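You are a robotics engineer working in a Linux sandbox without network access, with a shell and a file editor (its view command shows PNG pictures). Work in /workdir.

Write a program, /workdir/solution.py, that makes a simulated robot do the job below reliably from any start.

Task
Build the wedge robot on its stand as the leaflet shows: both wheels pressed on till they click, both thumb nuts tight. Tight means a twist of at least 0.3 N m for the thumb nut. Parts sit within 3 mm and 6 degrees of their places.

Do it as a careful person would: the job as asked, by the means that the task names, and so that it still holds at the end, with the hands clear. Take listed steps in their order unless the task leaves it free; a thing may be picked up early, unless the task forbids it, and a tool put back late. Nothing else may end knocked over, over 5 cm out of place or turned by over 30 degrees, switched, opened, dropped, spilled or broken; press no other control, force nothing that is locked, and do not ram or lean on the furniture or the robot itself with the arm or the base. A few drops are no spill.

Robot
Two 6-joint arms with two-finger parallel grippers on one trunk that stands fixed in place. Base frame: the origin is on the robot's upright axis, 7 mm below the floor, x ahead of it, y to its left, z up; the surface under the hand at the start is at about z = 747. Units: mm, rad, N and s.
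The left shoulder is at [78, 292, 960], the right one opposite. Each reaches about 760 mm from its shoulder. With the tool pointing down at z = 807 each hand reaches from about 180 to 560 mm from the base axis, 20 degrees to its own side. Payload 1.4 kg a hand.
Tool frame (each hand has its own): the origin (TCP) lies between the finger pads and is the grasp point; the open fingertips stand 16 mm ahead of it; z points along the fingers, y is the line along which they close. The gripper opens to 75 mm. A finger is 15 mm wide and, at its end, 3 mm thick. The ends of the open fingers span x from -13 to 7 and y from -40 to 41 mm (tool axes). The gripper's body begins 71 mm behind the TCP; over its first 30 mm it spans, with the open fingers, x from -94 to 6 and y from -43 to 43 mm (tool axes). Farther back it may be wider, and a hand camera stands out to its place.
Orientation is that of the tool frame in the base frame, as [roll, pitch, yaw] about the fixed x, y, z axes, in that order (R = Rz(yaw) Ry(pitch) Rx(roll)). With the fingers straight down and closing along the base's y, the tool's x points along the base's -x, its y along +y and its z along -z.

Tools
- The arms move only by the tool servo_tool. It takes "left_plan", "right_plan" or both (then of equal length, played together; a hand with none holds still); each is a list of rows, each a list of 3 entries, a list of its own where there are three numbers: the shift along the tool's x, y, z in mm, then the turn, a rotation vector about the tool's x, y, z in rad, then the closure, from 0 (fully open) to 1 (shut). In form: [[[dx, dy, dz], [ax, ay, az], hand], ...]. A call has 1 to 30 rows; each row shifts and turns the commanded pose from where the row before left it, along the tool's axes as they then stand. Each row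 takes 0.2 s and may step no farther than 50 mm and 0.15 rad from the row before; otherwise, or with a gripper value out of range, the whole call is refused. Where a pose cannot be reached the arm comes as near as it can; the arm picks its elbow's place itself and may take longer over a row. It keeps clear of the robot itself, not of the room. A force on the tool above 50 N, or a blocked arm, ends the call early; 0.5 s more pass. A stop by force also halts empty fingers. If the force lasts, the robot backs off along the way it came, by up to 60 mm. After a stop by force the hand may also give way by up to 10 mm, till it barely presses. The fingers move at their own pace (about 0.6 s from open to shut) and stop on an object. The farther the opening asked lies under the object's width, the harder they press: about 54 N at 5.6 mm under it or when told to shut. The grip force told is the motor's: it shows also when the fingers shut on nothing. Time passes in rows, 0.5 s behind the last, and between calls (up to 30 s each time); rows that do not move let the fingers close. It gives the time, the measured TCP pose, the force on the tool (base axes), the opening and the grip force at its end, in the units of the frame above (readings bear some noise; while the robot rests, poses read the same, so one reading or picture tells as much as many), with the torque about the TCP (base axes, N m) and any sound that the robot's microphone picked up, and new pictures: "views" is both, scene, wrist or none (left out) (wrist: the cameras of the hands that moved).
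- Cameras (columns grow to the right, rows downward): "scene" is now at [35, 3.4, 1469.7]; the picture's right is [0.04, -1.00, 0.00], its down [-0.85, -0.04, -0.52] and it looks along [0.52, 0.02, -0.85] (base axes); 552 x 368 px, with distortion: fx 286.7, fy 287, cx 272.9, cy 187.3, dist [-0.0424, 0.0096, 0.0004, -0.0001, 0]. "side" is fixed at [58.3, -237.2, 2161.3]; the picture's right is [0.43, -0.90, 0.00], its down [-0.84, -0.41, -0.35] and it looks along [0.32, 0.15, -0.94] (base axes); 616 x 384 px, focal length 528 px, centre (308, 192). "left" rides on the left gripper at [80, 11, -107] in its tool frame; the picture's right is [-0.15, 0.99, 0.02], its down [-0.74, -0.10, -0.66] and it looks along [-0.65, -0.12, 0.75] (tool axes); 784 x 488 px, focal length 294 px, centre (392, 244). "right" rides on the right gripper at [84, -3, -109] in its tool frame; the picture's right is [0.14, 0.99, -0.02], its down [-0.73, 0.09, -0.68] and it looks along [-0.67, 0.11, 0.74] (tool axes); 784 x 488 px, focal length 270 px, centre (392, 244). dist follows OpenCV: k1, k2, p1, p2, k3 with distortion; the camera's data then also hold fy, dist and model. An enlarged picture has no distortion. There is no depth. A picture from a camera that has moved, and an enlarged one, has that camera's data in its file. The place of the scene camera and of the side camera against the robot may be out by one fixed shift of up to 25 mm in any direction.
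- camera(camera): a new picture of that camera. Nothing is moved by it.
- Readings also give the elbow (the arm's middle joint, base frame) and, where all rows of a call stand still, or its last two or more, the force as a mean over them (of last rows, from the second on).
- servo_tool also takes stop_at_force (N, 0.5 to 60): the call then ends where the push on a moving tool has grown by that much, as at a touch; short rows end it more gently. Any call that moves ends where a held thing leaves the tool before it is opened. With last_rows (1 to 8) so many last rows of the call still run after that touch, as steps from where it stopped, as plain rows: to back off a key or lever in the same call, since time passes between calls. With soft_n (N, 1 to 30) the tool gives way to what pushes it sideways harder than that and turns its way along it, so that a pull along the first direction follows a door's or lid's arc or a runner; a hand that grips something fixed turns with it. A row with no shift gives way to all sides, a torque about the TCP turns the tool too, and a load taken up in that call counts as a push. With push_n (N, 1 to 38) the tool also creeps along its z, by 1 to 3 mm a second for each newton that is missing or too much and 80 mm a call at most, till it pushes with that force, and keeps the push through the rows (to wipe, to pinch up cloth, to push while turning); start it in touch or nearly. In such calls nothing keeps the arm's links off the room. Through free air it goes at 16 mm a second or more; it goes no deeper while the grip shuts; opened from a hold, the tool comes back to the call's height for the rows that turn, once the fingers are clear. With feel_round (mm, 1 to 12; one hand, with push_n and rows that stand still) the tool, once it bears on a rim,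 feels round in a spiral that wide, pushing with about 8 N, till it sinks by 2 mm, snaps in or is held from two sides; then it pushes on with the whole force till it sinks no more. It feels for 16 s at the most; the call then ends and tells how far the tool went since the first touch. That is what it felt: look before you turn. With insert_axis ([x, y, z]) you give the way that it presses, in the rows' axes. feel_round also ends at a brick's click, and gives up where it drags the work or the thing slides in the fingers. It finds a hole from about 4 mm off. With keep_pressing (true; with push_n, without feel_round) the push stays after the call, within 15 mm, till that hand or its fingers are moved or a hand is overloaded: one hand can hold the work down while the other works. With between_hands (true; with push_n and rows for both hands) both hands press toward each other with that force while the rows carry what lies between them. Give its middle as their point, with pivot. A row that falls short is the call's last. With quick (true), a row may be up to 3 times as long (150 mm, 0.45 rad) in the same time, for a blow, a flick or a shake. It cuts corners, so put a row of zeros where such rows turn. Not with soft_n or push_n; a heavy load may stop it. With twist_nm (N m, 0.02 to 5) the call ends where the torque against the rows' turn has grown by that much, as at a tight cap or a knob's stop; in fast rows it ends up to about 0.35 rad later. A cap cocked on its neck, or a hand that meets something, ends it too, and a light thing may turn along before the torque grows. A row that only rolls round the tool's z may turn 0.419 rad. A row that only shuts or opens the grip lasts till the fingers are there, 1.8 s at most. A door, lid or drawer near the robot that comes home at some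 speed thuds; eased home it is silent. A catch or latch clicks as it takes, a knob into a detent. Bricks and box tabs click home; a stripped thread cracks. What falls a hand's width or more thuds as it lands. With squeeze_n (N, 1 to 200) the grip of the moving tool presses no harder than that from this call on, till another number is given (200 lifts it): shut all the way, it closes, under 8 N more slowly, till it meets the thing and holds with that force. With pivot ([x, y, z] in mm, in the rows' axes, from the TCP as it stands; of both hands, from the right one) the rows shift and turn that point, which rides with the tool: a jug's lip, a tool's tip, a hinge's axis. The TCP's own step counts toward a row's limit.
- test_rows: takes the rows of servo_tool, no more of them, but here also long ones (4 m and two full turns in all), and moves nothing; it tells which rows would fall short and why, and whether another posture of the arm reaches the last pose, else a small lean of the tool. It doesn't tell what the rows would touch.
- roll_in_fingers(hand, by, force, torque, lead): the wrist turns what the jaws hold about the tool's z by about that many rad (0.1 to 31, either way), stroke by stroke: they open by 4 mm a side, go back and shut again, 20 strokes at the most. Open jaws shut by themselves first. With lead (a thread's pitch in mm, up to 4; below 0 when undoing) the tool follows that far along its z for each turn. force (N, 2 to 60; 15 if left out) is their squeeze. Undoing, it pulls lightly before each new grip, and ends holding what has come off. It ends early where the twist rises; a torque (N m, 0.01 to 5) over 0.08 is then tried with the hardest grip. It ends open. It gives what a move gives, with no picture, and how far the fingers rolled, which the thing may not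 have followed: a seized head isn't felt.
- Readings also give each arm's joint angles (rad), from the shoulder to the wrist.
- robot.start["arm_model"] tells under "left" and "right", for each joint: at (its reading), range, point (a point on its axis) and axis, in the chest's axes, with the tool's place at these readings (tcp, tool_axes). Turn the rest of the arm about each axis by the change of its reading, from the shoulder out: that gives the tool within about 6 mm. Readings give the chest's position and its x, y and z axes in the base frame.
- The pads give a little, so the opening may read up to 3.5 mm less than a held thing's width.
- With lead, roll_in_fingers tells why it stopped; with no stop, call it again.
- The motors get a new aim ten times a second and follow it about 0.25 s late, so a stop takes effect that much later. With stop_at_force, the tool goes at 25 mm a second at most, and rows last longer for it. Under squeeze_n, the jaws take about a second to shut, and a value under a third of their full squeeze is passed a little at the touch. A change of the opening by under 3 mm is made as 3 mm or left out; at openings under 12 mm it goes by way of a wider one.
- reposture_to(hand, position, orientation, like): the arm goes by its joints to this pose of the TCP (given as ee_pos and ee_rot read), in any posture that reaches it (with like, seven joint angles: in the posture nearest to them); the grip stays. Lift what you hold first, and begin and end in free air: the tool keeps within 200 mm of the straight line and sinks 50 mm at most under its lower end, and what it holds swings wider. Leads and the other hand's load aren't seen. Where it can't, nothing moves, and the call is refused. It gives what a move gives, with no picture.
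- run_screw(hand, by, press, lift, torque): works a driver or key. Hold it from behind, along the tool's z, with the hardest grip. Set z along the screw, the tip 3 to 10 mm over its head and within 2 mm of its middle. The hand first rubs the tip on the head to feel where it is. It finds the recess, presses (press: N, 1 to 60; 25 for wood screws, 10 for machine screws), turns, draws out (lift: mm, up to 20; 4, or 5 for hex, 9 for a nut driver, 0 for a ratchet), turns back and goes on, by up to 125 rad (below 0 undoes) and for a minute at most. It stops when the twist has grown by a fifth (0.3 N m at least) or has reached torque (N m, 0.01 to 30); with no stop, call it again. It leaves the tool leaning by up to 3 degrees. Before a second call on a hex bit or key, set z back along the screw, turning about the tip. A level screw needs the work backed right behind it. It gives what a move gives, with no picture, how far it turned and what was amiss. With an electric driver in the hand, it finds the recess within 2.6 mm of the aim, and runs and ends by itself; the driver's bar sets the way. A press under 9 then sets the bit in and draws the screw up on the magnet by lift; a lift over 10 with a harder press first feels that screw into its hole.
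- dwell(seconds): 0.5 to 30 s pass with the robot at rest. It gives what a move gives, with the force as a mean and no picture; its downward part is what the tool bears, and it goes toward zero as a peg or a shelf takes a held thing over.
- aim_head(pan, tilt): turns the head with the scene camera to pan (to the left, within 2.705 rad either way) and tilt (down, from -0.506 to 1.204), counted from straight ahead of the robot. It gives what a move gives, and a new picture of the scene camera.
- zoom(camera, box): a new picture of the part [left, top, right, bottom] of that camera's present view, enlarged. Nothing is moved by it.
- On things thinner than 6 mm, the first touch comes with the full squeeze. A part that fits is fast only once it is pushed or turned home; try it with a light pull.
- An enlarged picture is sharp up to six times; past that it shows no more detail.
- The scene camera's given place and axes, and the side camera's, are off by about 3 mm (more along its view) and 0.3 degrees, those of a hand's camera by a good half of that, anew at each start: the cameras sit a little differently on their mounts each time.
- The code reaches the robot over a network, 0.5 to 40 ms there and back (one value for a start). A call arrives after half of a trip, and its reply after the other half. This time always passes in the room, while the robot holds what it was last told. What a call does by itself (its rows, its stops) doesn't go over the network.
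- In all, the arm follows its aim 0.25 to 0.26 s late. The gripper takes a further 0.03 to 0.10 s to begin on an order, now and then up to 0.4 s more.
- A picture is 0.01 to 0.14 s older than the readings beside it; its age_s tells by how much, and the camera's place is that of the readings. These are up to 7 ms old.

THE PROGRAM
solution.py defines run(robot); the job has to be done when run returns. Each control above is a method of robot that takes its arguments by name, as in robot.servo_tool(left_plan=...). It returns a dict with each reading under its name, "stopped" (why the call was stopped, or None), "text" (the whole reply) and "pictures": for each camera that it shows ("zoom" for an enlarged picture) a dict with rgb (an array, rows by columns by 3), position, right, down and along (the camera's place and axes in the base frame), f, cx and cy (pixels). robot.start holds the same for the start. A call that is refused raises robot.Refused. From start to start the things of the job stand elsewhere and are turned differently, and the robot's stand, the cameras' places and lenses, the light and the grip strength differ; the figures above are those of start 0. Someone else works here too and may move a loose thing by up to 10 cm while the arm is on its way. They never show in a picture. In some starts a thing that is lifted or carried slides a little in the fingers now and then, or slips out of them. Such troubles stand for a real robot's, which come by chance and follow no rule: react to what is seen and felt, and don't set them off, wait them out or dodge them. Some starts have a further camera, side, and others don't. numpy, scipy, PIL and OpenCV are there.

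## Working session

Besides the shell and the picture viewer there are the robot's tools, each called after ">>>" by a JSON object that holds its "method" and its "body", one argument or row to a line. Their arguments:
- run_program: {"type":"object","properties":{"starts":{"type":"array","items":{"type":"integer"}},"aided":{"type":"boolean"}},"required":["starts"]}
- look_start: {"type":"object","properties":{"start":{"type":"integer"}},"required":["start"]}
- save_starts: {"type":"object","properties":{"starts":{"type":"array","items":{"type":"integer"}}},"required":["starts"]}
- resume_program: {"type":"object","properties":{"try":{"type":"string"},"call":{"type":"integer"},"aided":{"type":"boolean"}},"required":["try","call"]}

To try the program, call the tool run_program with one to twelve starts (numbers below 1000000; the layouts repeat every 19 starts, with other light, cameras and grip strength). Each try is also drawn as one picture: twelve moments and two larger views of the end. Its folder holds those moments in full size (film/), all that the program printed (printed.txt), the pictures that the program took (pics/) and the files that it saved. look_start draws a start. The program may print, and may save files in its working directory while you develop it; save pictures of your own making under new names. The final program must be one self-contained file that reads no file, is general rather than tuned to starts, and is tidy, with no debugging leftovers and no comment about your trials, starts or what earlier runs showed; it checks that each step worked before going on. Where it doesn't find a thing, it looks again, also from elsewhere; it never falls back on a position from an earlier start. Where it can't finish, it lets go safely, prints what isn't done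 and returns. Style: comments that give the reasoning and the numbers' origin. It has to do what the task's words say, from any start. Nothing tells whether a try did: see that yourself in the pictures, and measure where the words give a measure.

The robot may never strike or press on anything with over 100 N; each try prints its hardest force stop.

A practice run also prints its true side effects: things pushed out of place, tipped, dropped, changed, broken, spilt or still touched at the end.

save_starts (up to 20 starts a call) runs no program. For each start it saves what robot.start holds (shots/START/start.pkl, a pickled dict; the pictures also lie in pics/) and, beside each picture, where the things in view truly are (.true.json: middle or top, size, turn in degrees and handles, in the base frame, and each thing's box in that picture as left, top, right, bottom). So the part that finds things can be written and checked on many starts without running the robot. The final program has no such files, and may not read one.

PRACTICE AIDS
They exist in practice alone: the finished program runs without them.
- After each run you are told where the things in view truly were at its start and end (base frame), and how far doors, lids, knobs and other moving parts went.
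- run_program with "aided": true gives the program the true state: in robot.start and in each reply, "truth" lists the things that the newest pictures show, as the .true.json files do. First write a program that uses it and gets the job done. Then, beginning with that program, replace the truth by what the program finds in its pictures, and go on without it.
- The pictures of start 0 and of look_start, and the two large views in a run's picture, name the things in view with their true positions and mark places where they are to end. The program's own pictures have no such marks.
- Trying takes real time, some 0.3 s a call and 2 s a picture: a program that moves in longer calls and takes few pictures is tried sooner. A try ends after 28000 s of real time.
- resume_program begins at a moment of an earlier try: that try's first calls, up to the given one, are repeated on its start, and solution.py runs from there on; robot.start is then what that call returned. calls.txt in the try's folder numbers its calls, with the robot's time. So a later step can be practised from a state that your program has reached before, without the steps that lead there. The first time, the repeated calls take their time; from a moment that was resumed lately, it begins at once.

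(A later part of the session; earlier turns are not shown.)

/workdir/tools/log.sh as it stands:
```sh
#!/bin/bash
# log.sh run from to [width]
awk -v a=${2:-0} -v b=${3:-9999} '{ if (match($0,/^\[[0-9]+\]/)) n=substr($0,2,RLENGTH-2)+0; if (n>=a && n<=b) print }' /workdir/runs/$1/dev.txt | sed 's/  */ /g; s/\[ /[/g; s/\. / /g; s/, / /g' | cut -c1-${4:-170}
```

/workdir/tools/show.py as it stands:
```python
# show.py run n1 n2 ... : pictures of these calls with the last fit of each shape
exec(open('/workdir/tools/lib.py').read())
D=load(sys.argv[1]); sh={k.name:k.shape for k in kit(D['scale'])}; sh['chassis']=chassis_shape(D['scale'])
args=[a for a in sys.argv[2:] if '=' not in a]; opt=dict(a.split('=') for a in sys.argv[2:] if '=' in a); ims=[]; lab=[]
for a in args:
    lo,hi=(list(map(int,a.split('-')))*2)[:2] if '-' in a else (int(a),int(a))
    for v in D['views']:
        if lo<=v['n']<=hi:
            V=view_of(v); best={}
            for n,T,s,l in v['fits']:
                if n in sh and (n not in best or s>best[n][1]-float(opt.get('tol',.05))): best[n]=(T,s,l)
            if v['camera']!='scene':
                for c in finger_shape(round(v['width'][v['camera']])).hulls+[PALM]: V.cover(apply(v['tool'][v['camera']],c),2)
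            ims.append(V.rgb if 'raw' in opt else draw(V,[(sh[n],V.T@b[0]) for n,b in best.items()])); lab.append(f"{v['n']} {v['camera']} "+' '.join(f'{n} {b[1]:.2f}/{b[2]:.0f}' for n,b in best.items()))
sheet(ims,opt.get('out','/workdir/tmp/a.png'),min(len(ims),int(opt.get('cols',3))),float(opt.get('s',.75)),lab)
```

```bash
cd /workdir && tools/log.sh 021_start38 305 345 | cut -c1-140; tools/log.sh 021_start4 235 250 | cut -c1-150
```

```text
[307] check True plate@[596 -327 763.] faced True plat 0.96/982
[311] take True width 12.9
[316] gauge [-5.5 2.8 26.2 0.3 0.3 -0.5] plat 0.86/795 chas 0.73/1135 F[1 0 -1.] plate[475 -40 839] y98 t1 chassis[477 -35 796] y-81 t0
[319] gauge [-1.6 1.7 14.2 0.2 0.2 -0.1] plat 0.85/811 chas 0.74/789 F[-0 -0 -1.] plate[476 -35 827] y99 t0 chassis[477 -35 796] y-81 t0
[323] gauge [-0.5 1.1 0.9 0.2 0.6 -0.3] plat 0.83/786 chas 0.79/662 F[-1 -1 -1.] plate[476 -35 813] y99 t1 chassis[477 -35 796] y-81 t0
[326] gauge [-1 -0.5 -0.6 -0.1 0 0 ] plat 0.85/733 chas 0.77/618 F[-4 -1 1.] plate[478 -35 812] y99 t0 chassis[477 -35 796] y-81 t0
[330] inspect [-0.5 0.8 -0.2 -1.2 0 -179.9] plat 0.94/912 chas 0.71/326 plate[478 -35 812] y99 t0 chassis[477 -35 796] y-81 t0
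[330] mounted plate t=898
[330] next_move nut@[473 -281 766.] right cost 2.6 w 26 open 48 lean 10 last True to [417 -51 806.]
[334] check True nut@[474 -282 761.] faced True nut 0.99/190
[337] take True width 24.1
[339] gauge [-0.3 -2.4 24.8 -1.4 -0.1 -0.5] nut 0.98/137 chas 0.77/816 F[-3 -2 0.] nut[419 -46 839] y-141 t1 chassis[477 -35 796] y-81 t0
[341] gauge [-0.6 -0.1 11.8 -0.2 0.5 -0.4] nut 0.97/138 chas 0.78/752 F[-1 -0 -0.] nut[417 -44 826] y-140 t1 chassis[477 -35 796] y-81 t0
[344] gauge [-0.1 0.2 4.6 0.6 -0.8 -0.4] nut 0.99/139 chas 0.82/732 F[0 -0 1.] nut[416 -46 818] y-140 t0 chassis[475 -35 796] y-79 t0
[238] PRINT the receiver is not where it was left
[241] next_move receiver@[418 -45 776.] right cost 2.8 w 24 open 46 lean 10 last True to [415 -44 764.]
[246] identify receiver 0.84/43 [418 -45 776.]
[246] check True receiver@[413 -28 755.] faced True rece 0.84/43
[246] take False width 46.1
[246] PRINT there is no room to grip the receiver
[249] PRINT there is no room to grip the receiver
```

```bash
cd /workdir && tools/log.sh 021_start38 345 362 | cut -c1-140; tools/log.sh 021_start4 222 237 | cut -c1-150; python3 tools/show.py 021_start38 348-353 cols=3 s=.6 out=tmp/b.png; python3 tools/show.py 021_start4 234-246 cols=3 s=.6 out=tmp/c.png; python3 -c "
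import cv2,numpy as np
a,b=cv2.imread('tmp/b.png'),cv2.imread('tmp/c.png'); w=max(a.shape[1],b.shape[1]); cv2.imwrite('tmp/a.png',np.vstack([np.pad(x,((0,0),(0,w-x.shape[1]),(0,0))) for x in (a,b)]))"
```

```text
[348] inspect [-0.3 -0 4.3 1 0.1 119.7] nut 0.97/186 chas 0.84/903 nut[416 -46 818] y-140 t0 chassis[475 -35 796] y-79 t0
[348] stroke_range right 0.0 20 230
[350] inspect [-0.1 -0.5 4.7 0.4 -0 119.5] nut 0.99/194 chas 0.94/953 nut[416 -46 818] y-140 t0 chassis[475 -35 796] y-79 t0
[354] stroke 159:2 w 24.4
[358] PRINT the nut is not where it was left
[225] take True width 26.9
[227] gauge [-1.1 7.7 13.9 3.7 -4.5 -0.6] rece 0.81/120 chas 0.78/1657 F[-0 -1 -0.] receiver[418 -47 790] y-88 t169 chassis[445 -7 784] y-92 t0
[229] gauge [0.3 1.2 8.8 -4.1 -0.7 1.1] rece 0.76/113 chas 0.78/1529 F[-0 1 0.] receiver[425 -45 784] y-88 t174 chassis[445 -8 784] y-92 t0
[232] gauge [-0.8 -2.1 2.7 1.4 0.1 0.2] rece 0.95/55 chas 0.79/1518 F[-0 -1 2.] receiver[428 -47 781] y-89 t170 chassis[444 -8 784] y-92 t0
[234] gauge [-0.7 -2.7 3 3.9 -0.2 -0.7] rece 0.75/78 chas 0.78/1495 F[2 -2 10.] receiver[428 -47 780] y-90 t172 chassis[444 -8 784] y-92 t0
```

View /workdir/tmp/a.png

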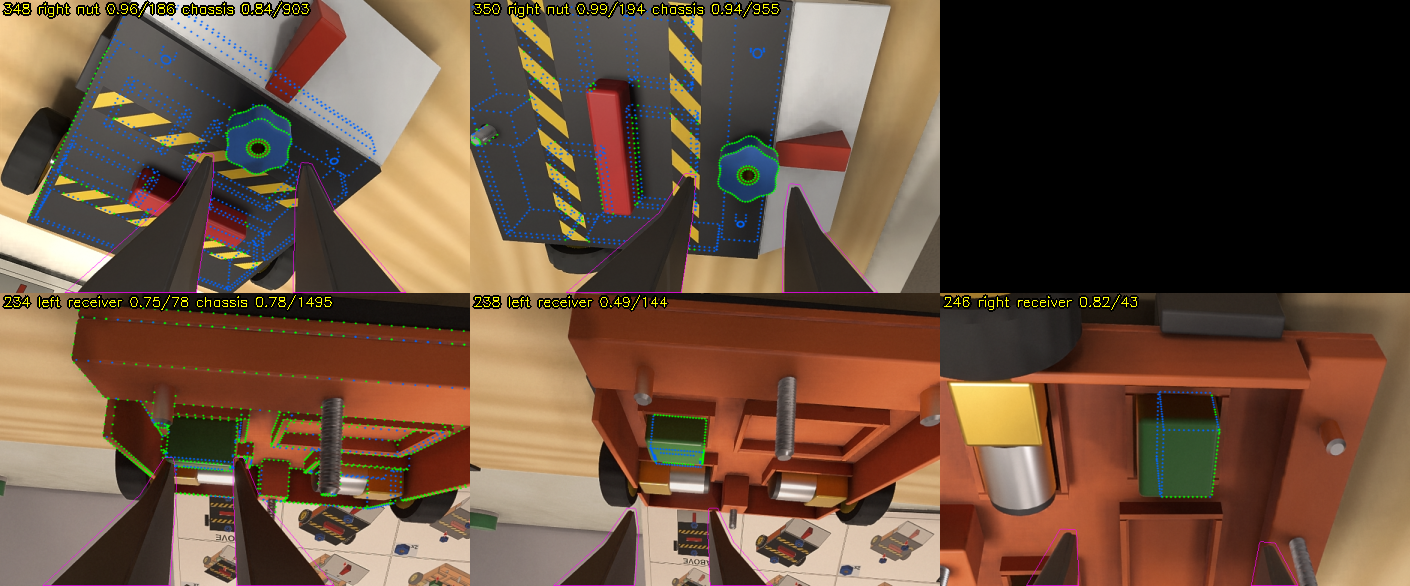

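```bash
cd /workdir && tools/log.sh 021_start4 195 226 | cut -c1-150; tools/log.sh 021_start38 363 372 | cut -c1-140
```

```text
[195] check True receiver@[295 -246 755.] faced True rece 0.97/114
[200] take True width 26.4
[208] set_down 
[208] next_move receiver@[514 325 751.] left cost 9.0 w 28 open 50 lean 50 last True to [414 -45 766.]
[211] identify receiver 0.89/98 [514 325 751.]
[211] check True receiver@[516 334 755.] faced True rece 0.89/98
[211] take False width 49.4
[211] next_move receiver@[516 334 755.] left cost 8.5 w 24 open 46 lean -40 last False to [527 314 757.]
[214] identify receiver 0.92/98 [516 334 755.]
[214] check True receiver@[514 335 752.] faced True rece 0.92/98
[214] take False width 45.6
[214] next_move receiver@[514 335 752.] left cost 10.1 w 28 open 38 lean 45 last True to [414 -45 766.]
[216] identify receiver 0.87/99 [514 335 752.]
[216] check True receiver@[516 332 748.] faced True rece 0.87/99
[225] take True width 26.9
[363] PRINT the nut is not where it was left
[368] PRINT the nut is not where it was left
```

```bash
cd /workdir && grep -n "receiver" runs/021_start4/dev.txt | head -5 | cut -c1-150; python3 tools/show.py 021_start4 193-227 cols=4 s=.55
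```

```text
15:[50] identify receiver 0.80/115 [ 293. -244.  755.]
16:[50] add receiver@[ 299. -243.  753.]
80:[191] next_move receiver@[ 297. -241.  758.] left cost 9.4 w 28 open 50 lean -45 last False to [512. 333. 755.]
81:[195] check True receiver@[ 295. -246.  755.] faced True rece 0.97/114
84:[208] next_move receiver@[514. 325. 751.] left cost 9.0 w 28 open 50 lean 50 last True to [414. -45. 766.]
```

View /workdir/tmp/a.png

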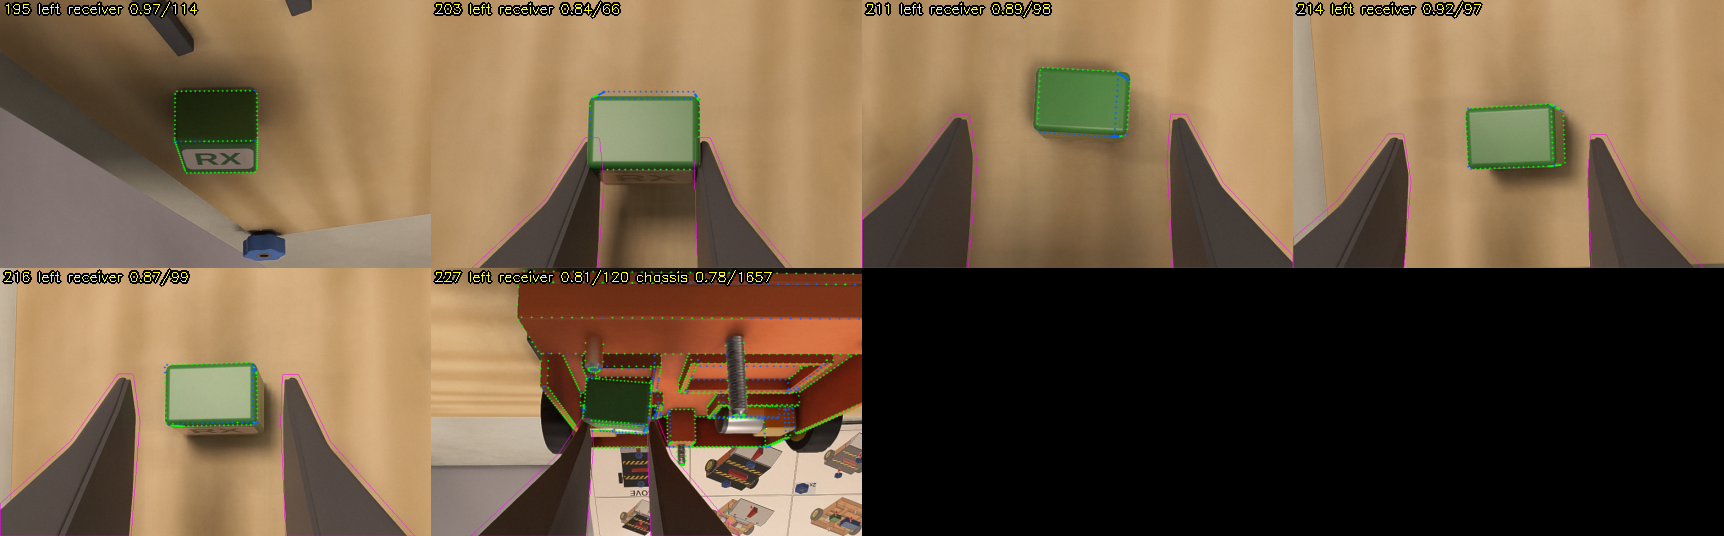

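```bash
cd /workdir && n=$(grep "mounted plate" runs/021_start37/dev.txt | sed 's/\[\([0-9]*\).*/\1/'); tools/log.sh 021_start37 $n | grep -v "check\|take" | sed 's/chassis/c/; s/chas /c /; s/nut//g' | cut -c1-130 | head -34; grep "mounted" runs/021_start37/dev.txt | tr '\n' ' '
```

```text
[297] inspect [0.2 -0.6 0.8 0 0.2 179.8] plat 0.94/970 c 0.70/162 plate[394 -11 813] y-93 t0 c[394 -12 797] y-93 t0
[297] mounted plate t=885
[297] next_move @[294 -120 766.] left cost 2.8 w 25 open 47 lean 10 last True to [330 -8 807.]
[306] gauge [4.4 -5.1 35 -0.2 -1.5 0.2]  0.95/148 c 0.80/991 F[-1 -1 1.] [336 -14 849] y147 t1 c[394 -12 797] y-93 t0
[308] gauge [4 -0.5 19.9 -0.6 -0.8 0.1]  0.96/148 c 0.77/827 F[-0 1 -0.] [339 -10 834] y147 t1 c[394 -12 797] y-93 t0
[311] gauge [4.2 -1.2 10 0.2 -0.6 0.4]  0.96/148 c 0.79/806 F[2 0 2.] [338 -11 824] y147 t0 c[394 -12 797] y-93 t0
[314] gauge [3.1 -2.6 19.1 -0.1 -0.7 -0.1]  0.95/148 c 0.77/823 F[1 -1 0.] [337 -12 833] y147 t0 c[394 -12 797] y-93 t0
[317] gauge [2.7 -2.5 9.9 -0.1 -0.6 0.1]  0.98/148 c 0.80/760 F[-0 0 3.] [336 -11 824] y147 t0 c[394 -12 797] y-93 t0
[320] gauge [3.9 -1.7 19.7 -0.4 -0.6 -0.2]  0.96/148 c 0.77/836 F[-0 1 -0.] [338 -11 834] y147 t0 c[394 -12 797] y-93 t0
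[323] gauge [3.6 -1.8 10 0.1 -0.7 0.5]  0.98/148 c 0.77/798 F[-0 -1 2.] [337 -11 824] y147 t0 c[394 -12 797] y-93 t0
[326] gauge [4.4 -1.8 19.9 -0.3 -0.5 -0.1]  0.96/148 c 0.77/847 F[-0 0 -0.] [338 -12 834] y147 t0 c[394 -12 797] y-93 t0
[329] gauge [3.5 -2.6 10 -0 -0.5 0.3]  0.98/148 c 0.80/804 F[0 0 4.] [337 -12 824] y147 t0 c[394 -12 797] y-93 t0
[330] PRINT the  does not find its seat
[338] set_down 
[338] next_move @[297 -128 769.] right cost 2.6 w 25 open 47 lean 0 last True to [331 -8 807.]
[350] gauge [-0.4 2.8 31.7 0.8 -1 -0.3]  0.81/142 c 0.82/819 F[2 2 0.] [336 -5 846] y87 t0 c[394 -12 797] y-93 t0
[352] gauge [-1.2 0.4 17.4 -0.4 0.1 -0.2]  0.93/142 c 0.84/746 F[0 0 -0.] [334 -7 832] y87 t1 c[394 -12 797] y-93 t0
[355] gauge [0.4 0.8 9.4 0.1 -0.1 0.1]  0.93/141 c 0.84/731 F[-0 -0 2.] [336 -7 824] y87 t0 c[394 -12 797] y-93 t0
[358] gauge [0.1 -0.8 14.1 0.1 -0.2 0 ]  0.92/142 c 0.83/743 F[0 -0 0.] [335 -8 829] y87 t0 c[394 -12 797] y-93 t0
[361] gauge [1 -0.5 4.1 0.2 -0.8 1 ]  0.98/141 c 0.85/717 F[1 -1 2.] [336 -8 819] y87 t0 c[394 -12 797] y-94 t0
[365] inspect [0.9 0.4 4.5 0.6 -0.3 61 ]  0.95/195 c 0.85/872 [336 -8 819] y87 t0 c[394 -12 797] y-94 t0
[365] stroke_range left 0.0 310 520
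[368] inspect [0.5 0.6 3.8 0.8 -0.1 61.1]  0.96/194 c 0.84/895 [336 -8 819] y87 t0 c[394 -12 797] y-94 t0
[371] stroke 170:4 w 23.4
[375] PRINT the  is not where it was left
[380] inspect [-0.3 0.4 4.3 0.3 -1.1 61 ]  0.68/166 c 0.81/994 [336 -9 818] y-83 t0 c[395 -13 797] y-93 t0
[380] stroke_range left 0.0 310 520
[382] inspect [2.7 -1.7 8.2 -0.2 -0.4 61.6]  0.62/193 c 0.85/901 [336 -9 818] y-83 t0 c[395 -13 797] y-93 t0
[384] PRINT the fingers missed the 
[387] next_move @[329 -11 822.] left cost 2.9 w 25 open 47 lean 10 last True to [331 -8 807.]
[396] gauge [-5.2 -1.5 17.4 -0.4 1.2 0.2]  0.62/132 c 0.18/1303 F[1 -1 -5.] [329 -7 830] y-93 t3 c[385 -19 806] y-102 t3
[399] gauge [-2.1 -1.7 13.6 -0.7 1.2 -0.3]  0.69/118 c 0.18/1344 F[-0 0 -3.] [332 -9 827] y-94 t2 c[388 -21 803] y-102 t2
[403] gauge [-1.5 -2.1 10.1 -0.6 -0.5 0.1]  0.67/108 c 0.26/1295 F[-1 1 0.] [331 -10 824] y-93 t1 c[389 -22 802] y-102 t1
[407] gauge [-1.4 -1.6 12.4 -0.1 0.1 0.1]  0.65/117 c 0.22/1294 F[-1 0 -3.] [332 -9 826] y-93 t1 c[389 -21 803] y-102 t1
[83] mounted motor t=244 [103] mounted motor t=316 [139] mounted wheel t=429 [185] mounted wheel t=565 [204] mounted receiver t=620 [238] mounted battery t=746 [271] mounted ramp t=813 [297] mounted plate t=885 
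```

```bash
cd /workdir && n=$(grep "mounted ramp" runs/021_start2/dev.txt | sed 's/\[\([0-9]*\).*/\1/'); tools/log.sh 021_start2 $n | grep "gauge\|inspect\|PRINT" | sed 's/chassis/c/; s/chas /c /; s/plate//g' | cut -c1-130 | head -18
```

```text
[250] inspect [-0.1 -0.5 0 2.3 -0 0.1] ramp 0.87/1044 c 0.80/569 ramp[329 -83 778] y-81 t2 c[417 -70 788] y-81 t0
[265] gauge [-2.9 0.5 26.5 0 -1 -0.7] plat 0.80/716 c 0.64/1211 F[0 0 -1.] [416 -71 832] y-82 t1 c[417 -70 788] y-81 t0
[268] gauge [0.6 2.6 15.6 0.7 0 0.5] plat 0.81/745 c 0.66/813 F[0 0 -1.] [414 -67 821] y-81 t1 c[417 -70 788] y-81 t0
[272] gauge [0.5 -0.5 14.2 -0.3 -0.2 -0.3] plat 0.79/735 c 0.68/793 F[-0 0 0.] [417 -67 820] y-82 t0 c[417 -70 788] y-81 t0
[276] gauge [0.5 1.2 19.1 -0 -0.1 0.1] plat 0.79/737 c 0.67/923 F[-0 -0 -1.] [415 -67 824] y-81 t0 c[417 -70 788] y-81 t0
[280] gauge [-1.5 1.1 4.1 0.6 0.3 -0.2] plat 0.77/721 c 0.76/678 F[1 1 -1.] [415 -69 810] y-81 t1 c[416 -70 788] y-81 t0
[283] gauge [-2.1 -0.6 -1 -0.1 0.2 -0 ] plat 0.90/534 c 0.74/579 F[-1 -0 2.] [417 -69 805] y-81 t0 c[416 -70 788] y-81 t0
[287] inspect [4.1 1 -0.5 -0.6 0.1 179.9] plat 0.90/963 c 0.64/171 [417 -69 805] y-81 t0 c[416 -70 788] y-81 t0
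[287] PRINT the  does not sit in its place
[306] gauge [1.4 -3.8 35.2 -0.6 -0.6 -0.1] plat 0.81/704 c 0.70/1469 F[0 -0 -1.] [419 -66 840] y-81 t1 c[416 -70 788] y-81 t0
[309] gauge [0.9 0.2 19.1 0.1 0.1 0.3] plat 0.79/734 c 0.69/934 F[0 0 -1.] [416 -67 824] y-81 t0 c[416 -70 788] y-81 t0
[313] gauge [-1.7 0.9 7.8 0.2 0.1 -0.3] plat 0.77/734 c 0.72/793 F[0 1 -1.] [415 -69 813] y-82 t0 c[416 -70 788] y-81 t0
[316] gauge [-1.9 0.6 -1 -0.1 0.2 -0.2] plat 0.89/497 c 0.77/584 F[-2 -1 2.] [416 -69 805] y-81 t0 c[416 -70 788] y-81 t0
[320] inspect [3.3 -0.5 -0.1 -0.5 0 179.8] plat 0.91/963 c 0.57/417 [415 -69 805] y-81 t0 c[416 -70 788] y-81 t0
[320] PRINT the  does not sit in its place
[339] gauge [0.9 -1.7 35.3 -0.3 -0.5 -0.1] plat 0.83/766 c 0.69/1462 F[-0 -0 -1.] [418 -67 841] y-81 t0 c[416 -70 788] y-81 t0
[342] gauge [0.4 0.2 21.2 0.2 -0.4 0 ] plat 0.80/784 c 0.69/1006 F[1 0 -1.] [416 -67 827] y-81 t0 c[416 -70 788] y-81 t0
[346] gauge [-1.4 0.8 8.8 0 0.7 -0.3] plat 0.76/783 c 0.73/795 F[-1 -1 -1.] [416 -69 814] y-82 t1 c[416 -70 788] y-81 t0
```

```bash
cd /workdir && ls && wc -l src/* && cat tools/build.sh && cat dev/full.py dev/trace.py
```

```text
__pycache__
dev
pics
runs
shots
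solution.py
src
start0
tmp
tools
  103 src/a_geom.py
  160 src/b_shape.py
  130 src/c_parts.py
  245 src/d_view.py
  264 src/e_arm.py
  143 src/f_cal.py
  112 src/g_kit.py
  162 src/h_bench.py
  185 src/i_find.py
   98 src/j_route.py
  136 src/k_hands.py
  139 src/l_build.py
  151 src/m_fast.py
  106 src/n_job.py
 2134 total
#!/bin/bash
# build.sh [experiment files...]
cd /workdir; cat src/*.py > solution.py
if [ $# -gt 0 ]; then cat dev/harness.py "$@" >> solution.py; fi
python3 -m py_compile solution.py
LIMIT[:]=[1100,3000]
_print=print
def print(*a,**k):
    _print(*a,**k)
    if not k: say('PRINT',*a)
BENCH=[]
_survey=survey
def survey(rig):
    b=_survey(rig); name_shapes(b); BENCH.append(b); say('scale',b.scale*100,fmt(b.place)); return b
trace(Fastener,'stroke_range',lambda a,r:f'{r[0].side} {r[1].cost} {r[2]/DEG:.0f} {r[3]/DEG:.0f}')
trace(Fastener,'drift'); trace(Bench,'mounted',lambda a,r:f'{a[0].kind.name} t={time.time()-T_START:.0f}'); trace(Finder,'add',lambda a,r:fmt(a[0]))
_stroke=Fastener.stroke
def stroke(self,arm,*a,**k):
    n=len(LOG); T=arm.tool; r=_stroke(self,arm,*a,**k)
    say('stroke',' '.join(f"{-as_six(e['tool'][arm.side]@inv(T))[5]/DEG:.0f}:{e['state'][arm.side+'_torque'][2]*100:.0f}" for e in LOG[n:]),'w',arm.width); return r
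Fastener.stroke=stroke
_run=run
def run(robot):
    try: _run(robot)
    except (Exception,Halt): say(traceback.format_exc()[-700:])
    finally: save(place=BENCH and BENCH[0].place,scale=BENCH[0].scale if BENCH else .96)
def fmt(x):
    if isinstance(x,np.ndarray) and x.shape==(4,4): return str(six(x).round(1))
    if isinstance(x,Fit): return f'{x.support:.2f}/{x.length:.0f}'
    if isinstance(x,Move): return f'{x.arm.side} cost {x.cost:.1f} w {x.grip.width:.0f} open {x.opening:.0f} lean {np.arcsin(-(x.goal@x.grip.T)[2,0])/DEG:.0f} last {x.last} to {x.goal[:3,3].round()}'
    if isinstance(x,(float,np.floating)): return f'{x:.2f}'
    if isinstance(x,Part): return f'{x.kind.name}@{x.middle.round()}'
    if isinstance(x,Kind): return x.name
    if isinstance(x,Arm): return x.side
    return str(x)
def trace(cls,name,show=lambda a,r:fmt(r)):
    f=getattr(cls,name,None)
    if f is None: return
    def g(self,*a,**k):
        r=f(self,*a,**k); say(name,show(a,r)); return r
    setattr(cls,name,g)
def lastfits(n=1):
    out=[]
    for v in VIEWS[-n:]:
        b={}
        for nm,T,s,l in v['fits']:
            if s>b.get(nm,(-1,))[0]: b[nm]=(s,l)
        out+=[f'{k[:4]} {s:.2f}/{l:.0f}' for k,(s,l) in b.items()]
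    return ' '.join(out)
def tr(name,near=None):
    for e in LOG[::-1][:3]:
        c=[x for x in e['truth'] or [] if name in x['name']]
        if c:
            t=min(c,key=lambda x:0 if near is None else norm(x['centre']-near)); return f"{name}{[int(x) for x in t['centre']]} y{t['yaw']:.0f} t{t['tilt']}"
    return ''
trace(Finder,'identify',lambda a,r:f'{a[0].name} {fmt(r)} {a[2].round()}')
trace(Router,'next_move',lambda a,r:fmt(a[0])+' '+fmt(r))
trace(Fetcher,'check',lambda a,r:f'{r} {fmt(a[1])} faced {a[1].faced} {lastfits()}')
trace(Fetcher,'take',lambda a,r:f'{r} width {a[1].arm.width}')
trace(Fetcher,'set_down',lambda a,r:''); trace(Fetcher,'put_aside',lambda a,r:fmt(a[0]))
trace(Placer,'gauge',lambda a,r:f'{fmt(r)} {lastfits()} F{a[0].force.round()} {tr(a[0].held.kind.name,a[0].tool[:3,3])} {tr("chassis")}')
trace(Placer,'inspect',lambda a,r:f'{fmt(r)} {lastfits()} {tr(a[1].kind.name,a[0].tool[:3,3])} {tr("chassis")}')
def start_no(): return int(os.getcwd().split('start')[-1])
```

```bash
cd /workdir && cat src/a_geom.py src/b_shape.py src/c_parts.py
```

```text
from functools import lru_cache
from itertools import product

import cv2
import numpy as np
from scipy.optimize import least_squares
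from scipy.spatial import ConvexHull
from scipy.spatial.transform import Rotation

# ---------------------------------------------------------------- geometry

DEG = np.pi / 180
EX, EY, EZ = np.eye(3)
norm = np.linalg.norm


def rotv(v):
    return cv2.Rodrigues(np.asarray(v, float))[0]


def rot_log(R):
    return Rotation.from_matrix(R).as_rotvec()


def rz(angle):
    return rotv([0, 0, angle])


def unit(v):
    v = np.asarray(v, float)
    return v / (norm(v, axis=-1, keepdims=True) + 1e-12)


def wrap(angle):
    return (angle + np.pi) % (2 * np.pi) - np.pi


def pose(R=None, p=(0, 0, 0)):
    T = np.eye(4)
    if R is not None:
        T[:3, :3] = R
    T[:3, 3] = p
    return T


def shift(*p):
    return pose(None, p)


def turn(*v):
    return pose(rotv(v))


def about(point, v):
    """A turn about an axis through a point."""
    return shift(*point) @ turn(*v) @ shift(*-point)


def inv(T):
    return pose(T[:3, :3].T, -T[:3, :3].T @ T[:3, 3])


def apply(T, points):
    return np.asarray(points, float) @ T[:3, :3].T + T[:3, 3]


def as_pose(six):
    """A pose from a shift and a rotation vector."""
    return pose(rotv(six[3:]), six[:3])


def as_six(T):
    return np.r_[T[:3, 3], rot_log(T[:3, :3])]


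def between(a, b):
    """The least rotation that takes direction a to direction b."""
    axis = np.cross(a, b)
    return rotv(unit(axis) * np.arctan2(norm(axis), np.dot(a, b)))


def angle_between(a, b):
    return np.arctan2(norm(np.cross(a, b)), np.dot(a, b))


def heading(v):
    return np.arctan2(v[1], v[0])


def rowdot(a, b):
    return np.einsum('...i,...i->...', a, b)


def corners_of(xs, ys, zs):
    return np.array(list(product(xs, ys, zs)), float)


def straight(a, b, step):
    """Poses from a (left out) to b, at most step mm or a two-hundredth as many rad apart."""
    move = as_six(inv(a) @ b)
    count = int(max(norm(move[:3]), 200 * norm(move[3:])) / step) + 1
    return [a @ as_pose(move * (i + 1) / count) for i in range(count)]


# ------------------------------------------------------------ edge models

# A tone is a mix of R, G and B that is higher inside an edge than outside it,
# whatever lies behind (wood, table, chassis, fingers). ANY takes any contrast.
ANY = (0, 0, 0)
BLUE = (-.8, 0, .8)
GREEN = (-.6, 1.2, -.6)
RED = (.7, -1, .3)
YELLOW = (.4, .4, -.8)
LIGHT = (.58, .58, .58)
DARK = (-.58, -.58, -.58)
CORNER, MARK, ROUND = 0, 1, 2


class Shape:
    """A part as points along its edges, and as convex solids that hide things.

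    A CORNER joins two faces and may be rounded off, a MARK lies on a face or in
    a hollow, and a ROUND edge is a cylinder's outline, which moves with the eye.
    """

    def __init__(self, step=2.0):
        self.step = step
        self.rows = []
        self.solids = []
        self.hulls = []
        self.repeats = []

    def add(self, at, along, face1, face2, out, kind, radius=0., tone=ANY, weight=1.):
        count = len(at)
        columns = (at, along, face1, face2, out, tone, (kind, radius, weight))
        self.rows.append(np.stack([np.broadcast_to(np.asarray(c, float), (count, 3)) for c in columns], 1))

    def line(self, a, b, face1, face2, out, kind, **style):
        a, b = np.asarray(a, float), np.asarray(b, float)
        count = max(1, int(norm(b - a) / self.step + .137))
        at = a + np.outer((np.arange(count) + .5) / count, b - a)
        self.add(at, unit(b - a), face1, face2, out, kind, **style)

    def solid(self, corners, slack=.12):
        corners = np.asarray(corners, float)
        planes = np.unique(np.round(ConvexHull(corners).equations, 5), axis=0)
        planes[:, 3] += slack
        self.solids.append(planes)
        self.hulls.append(corners)

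    def prism(self, outline, lo, hi, frame=np.eye(4), stands=False, hides=True, **style):
        """An anticlockwise outline drawn along z. If it stands on a face, its foot is a hollow edge."""
        R = frame[:3, :3]
        foot, top = (apply(frame, [(x, y, z) for x, y in outline]) for z in (lo, hi))
        sides = unit(np.cross(np.roll(foot, -1, 0) - foot, R[:, 2]))
        for i, side in enumerate(sides):
            j = (i + 1) % len(foot)
            self.line(top[i], top[j], side, R[:, 2], side, CORNER, **style)
            self.line(foot[j], top[j], side, sides[j], side, CORNER, **style)
            if stands:
                self.line(foot[i], foot[j], side, R[:, 2], side - R[:, 2], MARK,
                          tone=style.get('tone', ANY), weight=.5)
            else:
                self.line(foot[i], foot[j], side, -R[:, 2], side, CORNER, **style)
        if hides:
            self.solid(np.vstack([foot, top]), .12 + .42 * style.get('radius', 0))

    def box(self, xs, ys, zs, **style):
        (x0, x1), (y0, y1) = sorted(xs), sorted(ys)
        self.prism([(x0, y0), (x1, y0), (x1, y1), (x0, y1)], *zs, **style)

    def loop(self, radii, z, frame, facing, kind, **style):
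        """A closed curve round z, on a face that looks up (facing 1) or down (-1)."""
        R = frame[:3, :3]
        if np.isscalar(radii):
            radii = np.full(max(14, 2 * int(np.pi * radii / self.step + .137)), radii)
        angles = np.arange(len(radii)) * 2 * np.pi / len(radii)
        at = apply(frame, np.c_[radii * np.cos(angles), radii * np.sin(angles), 0 * angles + z])
        along = unit(np.roll(at, -1, 0) - np.roll(at, 1, 0))
        out = np.cross(along, R[:, 2])
        self.add(at, along, out if kind == CORNER else facing * R[:, 2], facing * R[:, 2], out, kind, **style)

    def cylinder(self, r, lo, hi, frame=np.eye(4), ends=(-1, 1), radius=0., **style):
        axis = frame[:3, 2]
        a, b = apply(frame, [(0, 0, lo + radius), (0, 0, hi - radius)])
        for sense in (1, -1):
            self.line(a, b, axis, axis, sense * axis, ROUND, radius=r, **style)
        for end in ends:
            self.loop(r, hi if end > 0 else lo, frame, end, CORNER, radius=radius, **style)
        self.drum(r, lo, hi, frame, .12 + .42 * radius)

    def drum(self, r, lo, hi, frame=np.eye(4), slack=.12):
        angles = np.arange(20) * np.pi / 10
        self.solid(apply(frame, [(r * np.cos(a), r * np.sin(a), z) for a in angles for z in (lo, hi)]), slack)

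    def patch(self, outline, z, trim=0., **style):
        """Paint on a face that looks up; trim leaves its rounded corners out."""
        corners = np.array([(x, y, z) for x, y in outline], float)
        for a, b in zip(corners, np.roll(corners, -1, 0)):
            along = unit(b - a)
            self.line(a + trim * along, b - trim * along, EZ, EZ, np.cross(along, EZ), MARK, **style)

    def include(self, other, T, weight=1.):
        """Add a finished shape at a pose."""
        table = other.table.copy()
        table[:, :5] = table[:, :5] @ T[:3, :3].T
        table[:, 0] += T[:3, 3]
        table[:, 6, 2] *= weight * other.step / self.step
        self.rows.append(table)
        self.solids += [planes @ inv(T) for planes in other.solids]
        self.hulls += [apply(T, corners) for corners in other.hulls]

    def finish(self, scale=1.):
        self.table = np.concatenate(self.rows) if self.rows else np.zeros((0, 7, 3))
        self.at, self.along, self.face1, self.face2, self.out, self.tone = self.table[:, :6].transpose(1, 0, 2)
        self.kind, self.radius, self.weight = self.table[:, 6].T
        self.at *= scale
        self.radius *= scale
        self.solids = [planes * (1, 1, 1, scale) for planes in self.solids]
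        self.hulls = [corners * scale for corners in self.hulls]
        self.corners = np.vstack(self.hulls)
        self.middle = (self.corners.min(0) + self.corners.max(0)) / 2
        self.reach = norm(self.corners - self.middle, axis=1).max()
        return self

    def hides(self, points, eye):
        """Which of these points the solids hide from the eye (all in the part's frame)."""
        hidden = np.zeros(len(points), bool)
        for planes in self.solids:
            near = points @ planes[:, :3].T + planes[:, 3]
            far = planes[:, :3] @ eye + planes[:, 3]
            cross = near / np.where(near == far, 1e-9, near - far)
            enter = np.where(near > far, cross, 0).max(1)
            leave = np.where(near < far, cross, 1).min(1)
            hidden |= (np.maximum(enter, 0) < np.minimum(leave, 1)) & ~((near > 0) & (far > 0)).any(1)
        return hidden

    def gap(self, points):
        """About how far these points (part's frame) are outside the part."""
        return np.min([(points @ planes[:, :3].T + planes[:, 3]).max(1) for planes in self.solids], axis=0)

    def seen_from(self, eye):
        """The visible edge points: place, direction, outward side, tone, weight and number."""
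        look = unit(eye - self.at)
        open1, open2 = rowdot(look, self.face1), rowdot(look, self.face2)
        corner, mark, round_ = (self.kind == k for k in (CORNER, MARK, ROUND))
        outline = corner & (open1 * open2 <= 0)
        crease = corner & (open1 > 0) & (open2 > 0)
        bisector = self.face1 + self.face2
        across = unit(np.cross(self.along, look))
        out = np.where(outline[:, None], across * np.sign(rowdot(across, bisector))[:, None], self.out)
        out[crease] = unit(bisector[crease])
        out[round_] = unit(np.cross(self.out[round_], look[round_]))
        # A rounded corner is a thin cylinder set in from the sharp one.
        inset = corner[:, None] * bisector / (1.001 + rowdot(self.face1, self.face2))[:, None]
        at = self.at + self.radius[:, None] * (out - inset)
        # Gloss on a rounded crease blurs its place, so such creases count less.
        weight = self.weight / np.where(crease, 1 + (2.5 * self.radius) ** 2, 1)
        keep = np.flatnonzero(outline | crease | round_ | (mark & (open1 > .1) & (open2 > .1)))
        keep = keep[~self.hides(at[keep] + .2 * look[keep], eye)]
        tone = self.tone * ~crease[:, None]
        return at[keep], self.along[keep], out[keep], tone[keep], weight[keep], keep


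# ------------------------------------------------------------- the parts

def chassis_shape(scale):
    s = Shape(3.)
    body = dict(radius=.5, stands=True)
    s.box((-70, 70), (-75, 75), (0, 4), radius=.5, weight=.5)
    s.box((-70, 70), (-75, -52.1), (4, 15.8), **body)
    s.box((-67, 67), (72, 75), (4, 27.8), **body)
    s.box((-9, 9), (53.1, 72), (4, 27.7), **body)
    for d in (1, -1):
        for ys, top in (((-50, 28.5), 27.8), ((28.5, 39.5), 9), ((39.5, 75), 27.8)):
            s.box((d * 67, d * 70), ys, (4, top), **body)
        s.box((d * 20, d * 17), (19.4, 48.6), (4, 12), **body)
        for e in (1, -1):
            s.box((d * 20, d * 67), (34 + e * 11.6, 34 + e * 14.6), (4, 12), **body)
        for x, long, wide in ((-22, 28.6, 15.6), (40, 14.6, 12.6)):
            s.box((x + d * long, x + d * (long + 3)), (-19 - wide, -13 + wide), (4, 11), **body)
            s.box((x - long, x + long), (-16 + d * wide, -16 + d * (wide + 3)), (4, 11), **body)
    for x, y, foot, top in ((48, -63, 16, 27), (-48, -63, 16, 27), (0, -63, 16, 43), (0, 63, 28, 43)):
        s.cylinder(3, foot, top - 1.5, shift(x, y, 0), ends=(), weight=.3 if x else 1)
        s.loop(1.9, top, shift(x, y, 0), 1, MARK)
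    return s.finish(scale)


def stand_shape(scale):
    """The stand's two cheeks, in the frame of a chassis that sits at its place."""
    s = Shape(1.5)
    for d in (1, -1):
        s.box((d * 69, d * 77), (-45, -10), (-20, 7.6), radius=1., tone=DARK)
    return s.finish(scale)


ALONG_X = pose(np.c_[EY, EZ, EX])


def motor_shape(scale):
    """x runs out along the shaft from the gearbox's face."""
    s = Shape(1.5)
    s.box((-19.9, 0), (-10.95, 10.95), (-10.95, 10.95), radius=1.)
    s.cylinder(11, -42.3, -19.9, ALONG_X, ends=())
    s.cylinder(10.6, -45.6, -42.3, ALONG_X, ends=(-1,), radius=.6, tone=DARK)
    spokes = np.array([rotv(k * np.pi / 20 * EX) @ EY for k in range(40)])
    for x, tone in ((-42.3, DARK), (-19.9, BLUE)):
        s.add(11 * spokes + x * EX, np.cross(EX, spokes), spokes, spokes, EX, MARK, tone=tone, weight=.7)
    s.cylinder(4.5, 0, 6, ALONG_X, ends=(1,), weight=.6)
    s.cylinder(3, 6, 17.9, ALONG_X, ends=(1,), radius=.6)
    return s.finish(scale)


def wheel_shape(scale):
    """The bore opens toward -x; the dished face looks along +x."""
    s = Shape(1.5)
    s.cylinder(24, -8, 8, ALONG_X, radius=3.4, tone=DARK, weight=.5)
    for end in (-1, 1):
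        s.loop(16.27, 8 * end, ALONG_X, end, MARK, tone=YELLOW, weight=2)
    s.loop(4.3, -8, ALONG_X, -1, MARK, weight=.5)
    return s.finish(scale)


def nut_shape(scale):
    s = Shape(1.25)
    upright = np.eye(4)
    lobes = 13.9 + np.cos(np.arange(72) * np.pi / 6)
    s.loop(lobes, 15, upright, 1, CORNER, tone=BLUE)
    s.loop(lobes, 4.8, upright, -1, CORNER, tone=BLUE)
    s.loop(4.95, 15.35, upright, 1, MARK, tone=YELLOW, weight=2)
    s.loop(3.3, 15.35, upright, 1, MARK, tone=DARK)
    s.drum(12.8, 4.8, 15, slack=.4)
    s.drum(9, 0, 4.8)
    pair = [(d * x, e * y, z) for d in (1, -1) for e in (1, -1) for z in (4.8, 15)
            for x, y in ((14.8, 1.2), (13.3, 3.5), (11, 5.8))]
    for k in range(3):
        s.solid(apply(turn(0, 0, k * np.pi / 3), pair), .4)
    return s.finish(scale)


def labelled_box(scale, long, wide, high, radius, label, tone):
    s = Shape(1.5)
    s.box((-long, long), (-wide, wide), (0, high), radius=radius, tone=tone)
    s.patch(np.array([(-1, -1), (1, -1), (1, 1), (-1, 1)]) * label, high, 3., tone=LIGHT)
    return s.finish(scale)


def plate_shape(scale):
    s = Shape(2.)
    s.box((-69.9, 69.9), (-75, 75), (0, 4.2), tone=DARK, weight=.5)
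    s.box((-31.7, 31.7), (-6.65, 6.65), (4.2, 20.5), stands=True, tone=RED)
    stripe = np.array([(-56.1, 24.95), (-46.76, 24.95), (-32.3, 39.33), (-41.63, 39.33)])
    for d in (1, -1):
        s.loop(3.7, 4.2, shift(0, d * 63, 0), 1, MARK, weight=.5)
        for k in range(6):
            s.patch(d * (stripe + (18.66 * k, 0)), 4.2, .7, tone=YELLOW)
        s.repeats.append(shift(d * 18.66 * scale, 0, 0))
    return s.finish(scale)


def ramp_shape(scale):
    """The origin is the top of the middle hole."""
    s = Shape(2.)
    s.prism([(-62, -31), (-12.3, -31), (-12, 0), (-62, -30.2)], -70, 70, ALONG_X)
    s.box((-70, 70), (-12, 10.5), (-11.9, 0))
    s.prism([(-51.7, -23.9), (-13.2, -.7), (-13.2, -.5), (-51.7, -.5)], -6.75, 6.75, ALONG_X, tone=RED, weight=1.5)
    for x in (-48, 0, 48):
        s.loop(3.4, 0, shift(x, 0, 0), 1, MARK, tone=DARK, weight=2.5)
    return s.finish(scale)


@lru_cache(None)
def finger_shape(opening):
    """The fingers' outline as the hand's camera sees it, in the tool's frame."""
    s = Shape(1.5)
    style = dict(radius=1.5, tone=DARK)
    for d in (1, -1):
        tip, knee, root, heel, back, flat_a, flat_b, end_a, end_b = np.array(
            [(6.56, 3.46, 15.3), (6.56, 8.15, -10.9), (6.56, 17.4, -33), (-7.16, 0, 16.3), (-45.3, 1.9, -27),
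             (-6.16, 0, 16.3), (5.56, 0, 16.3), (6.56, .9, 16.3), (6.56, 2.56, 16.3)]
        ) * (1, d, 1) + d * opening / 2 * EY
        thin, thick, slope = unit((0, 5 * d, 1)), unit((0, 2.3 * d, 1)), unit((-44, 0, 40))
        s.line(tip, knee, EX, thin, thin, CORNER, **style)
        s.line(knee, root, EX, thick, thick, CORNER, **style)
        s.line(heel, back, slope, -d * EY, slope, CORNER, **style)
        s.line(flat_a, flat_b, EZ, -d * EY, EZ, CORNER, weight=2, **style)
        s.line(end_a, end_b, EZ, EX, EZ, CORNER, weight=3, **style)
        cuts = [[(x, d * (opening / 2 + y), z) for x in (rear, 6.56) for y in (inner, outer)]
                for z, rear, inner, outer in ((16.3, -7.16, 0, 3.46), (-10.9, -31, 1.2, 8.15), (-60, -74, 3, 29))]
        s.solid(cuts[0] + cuts[1], .9)
        s.solid(cuts[1] + cuts[2], .9)
    return s.finish()
```

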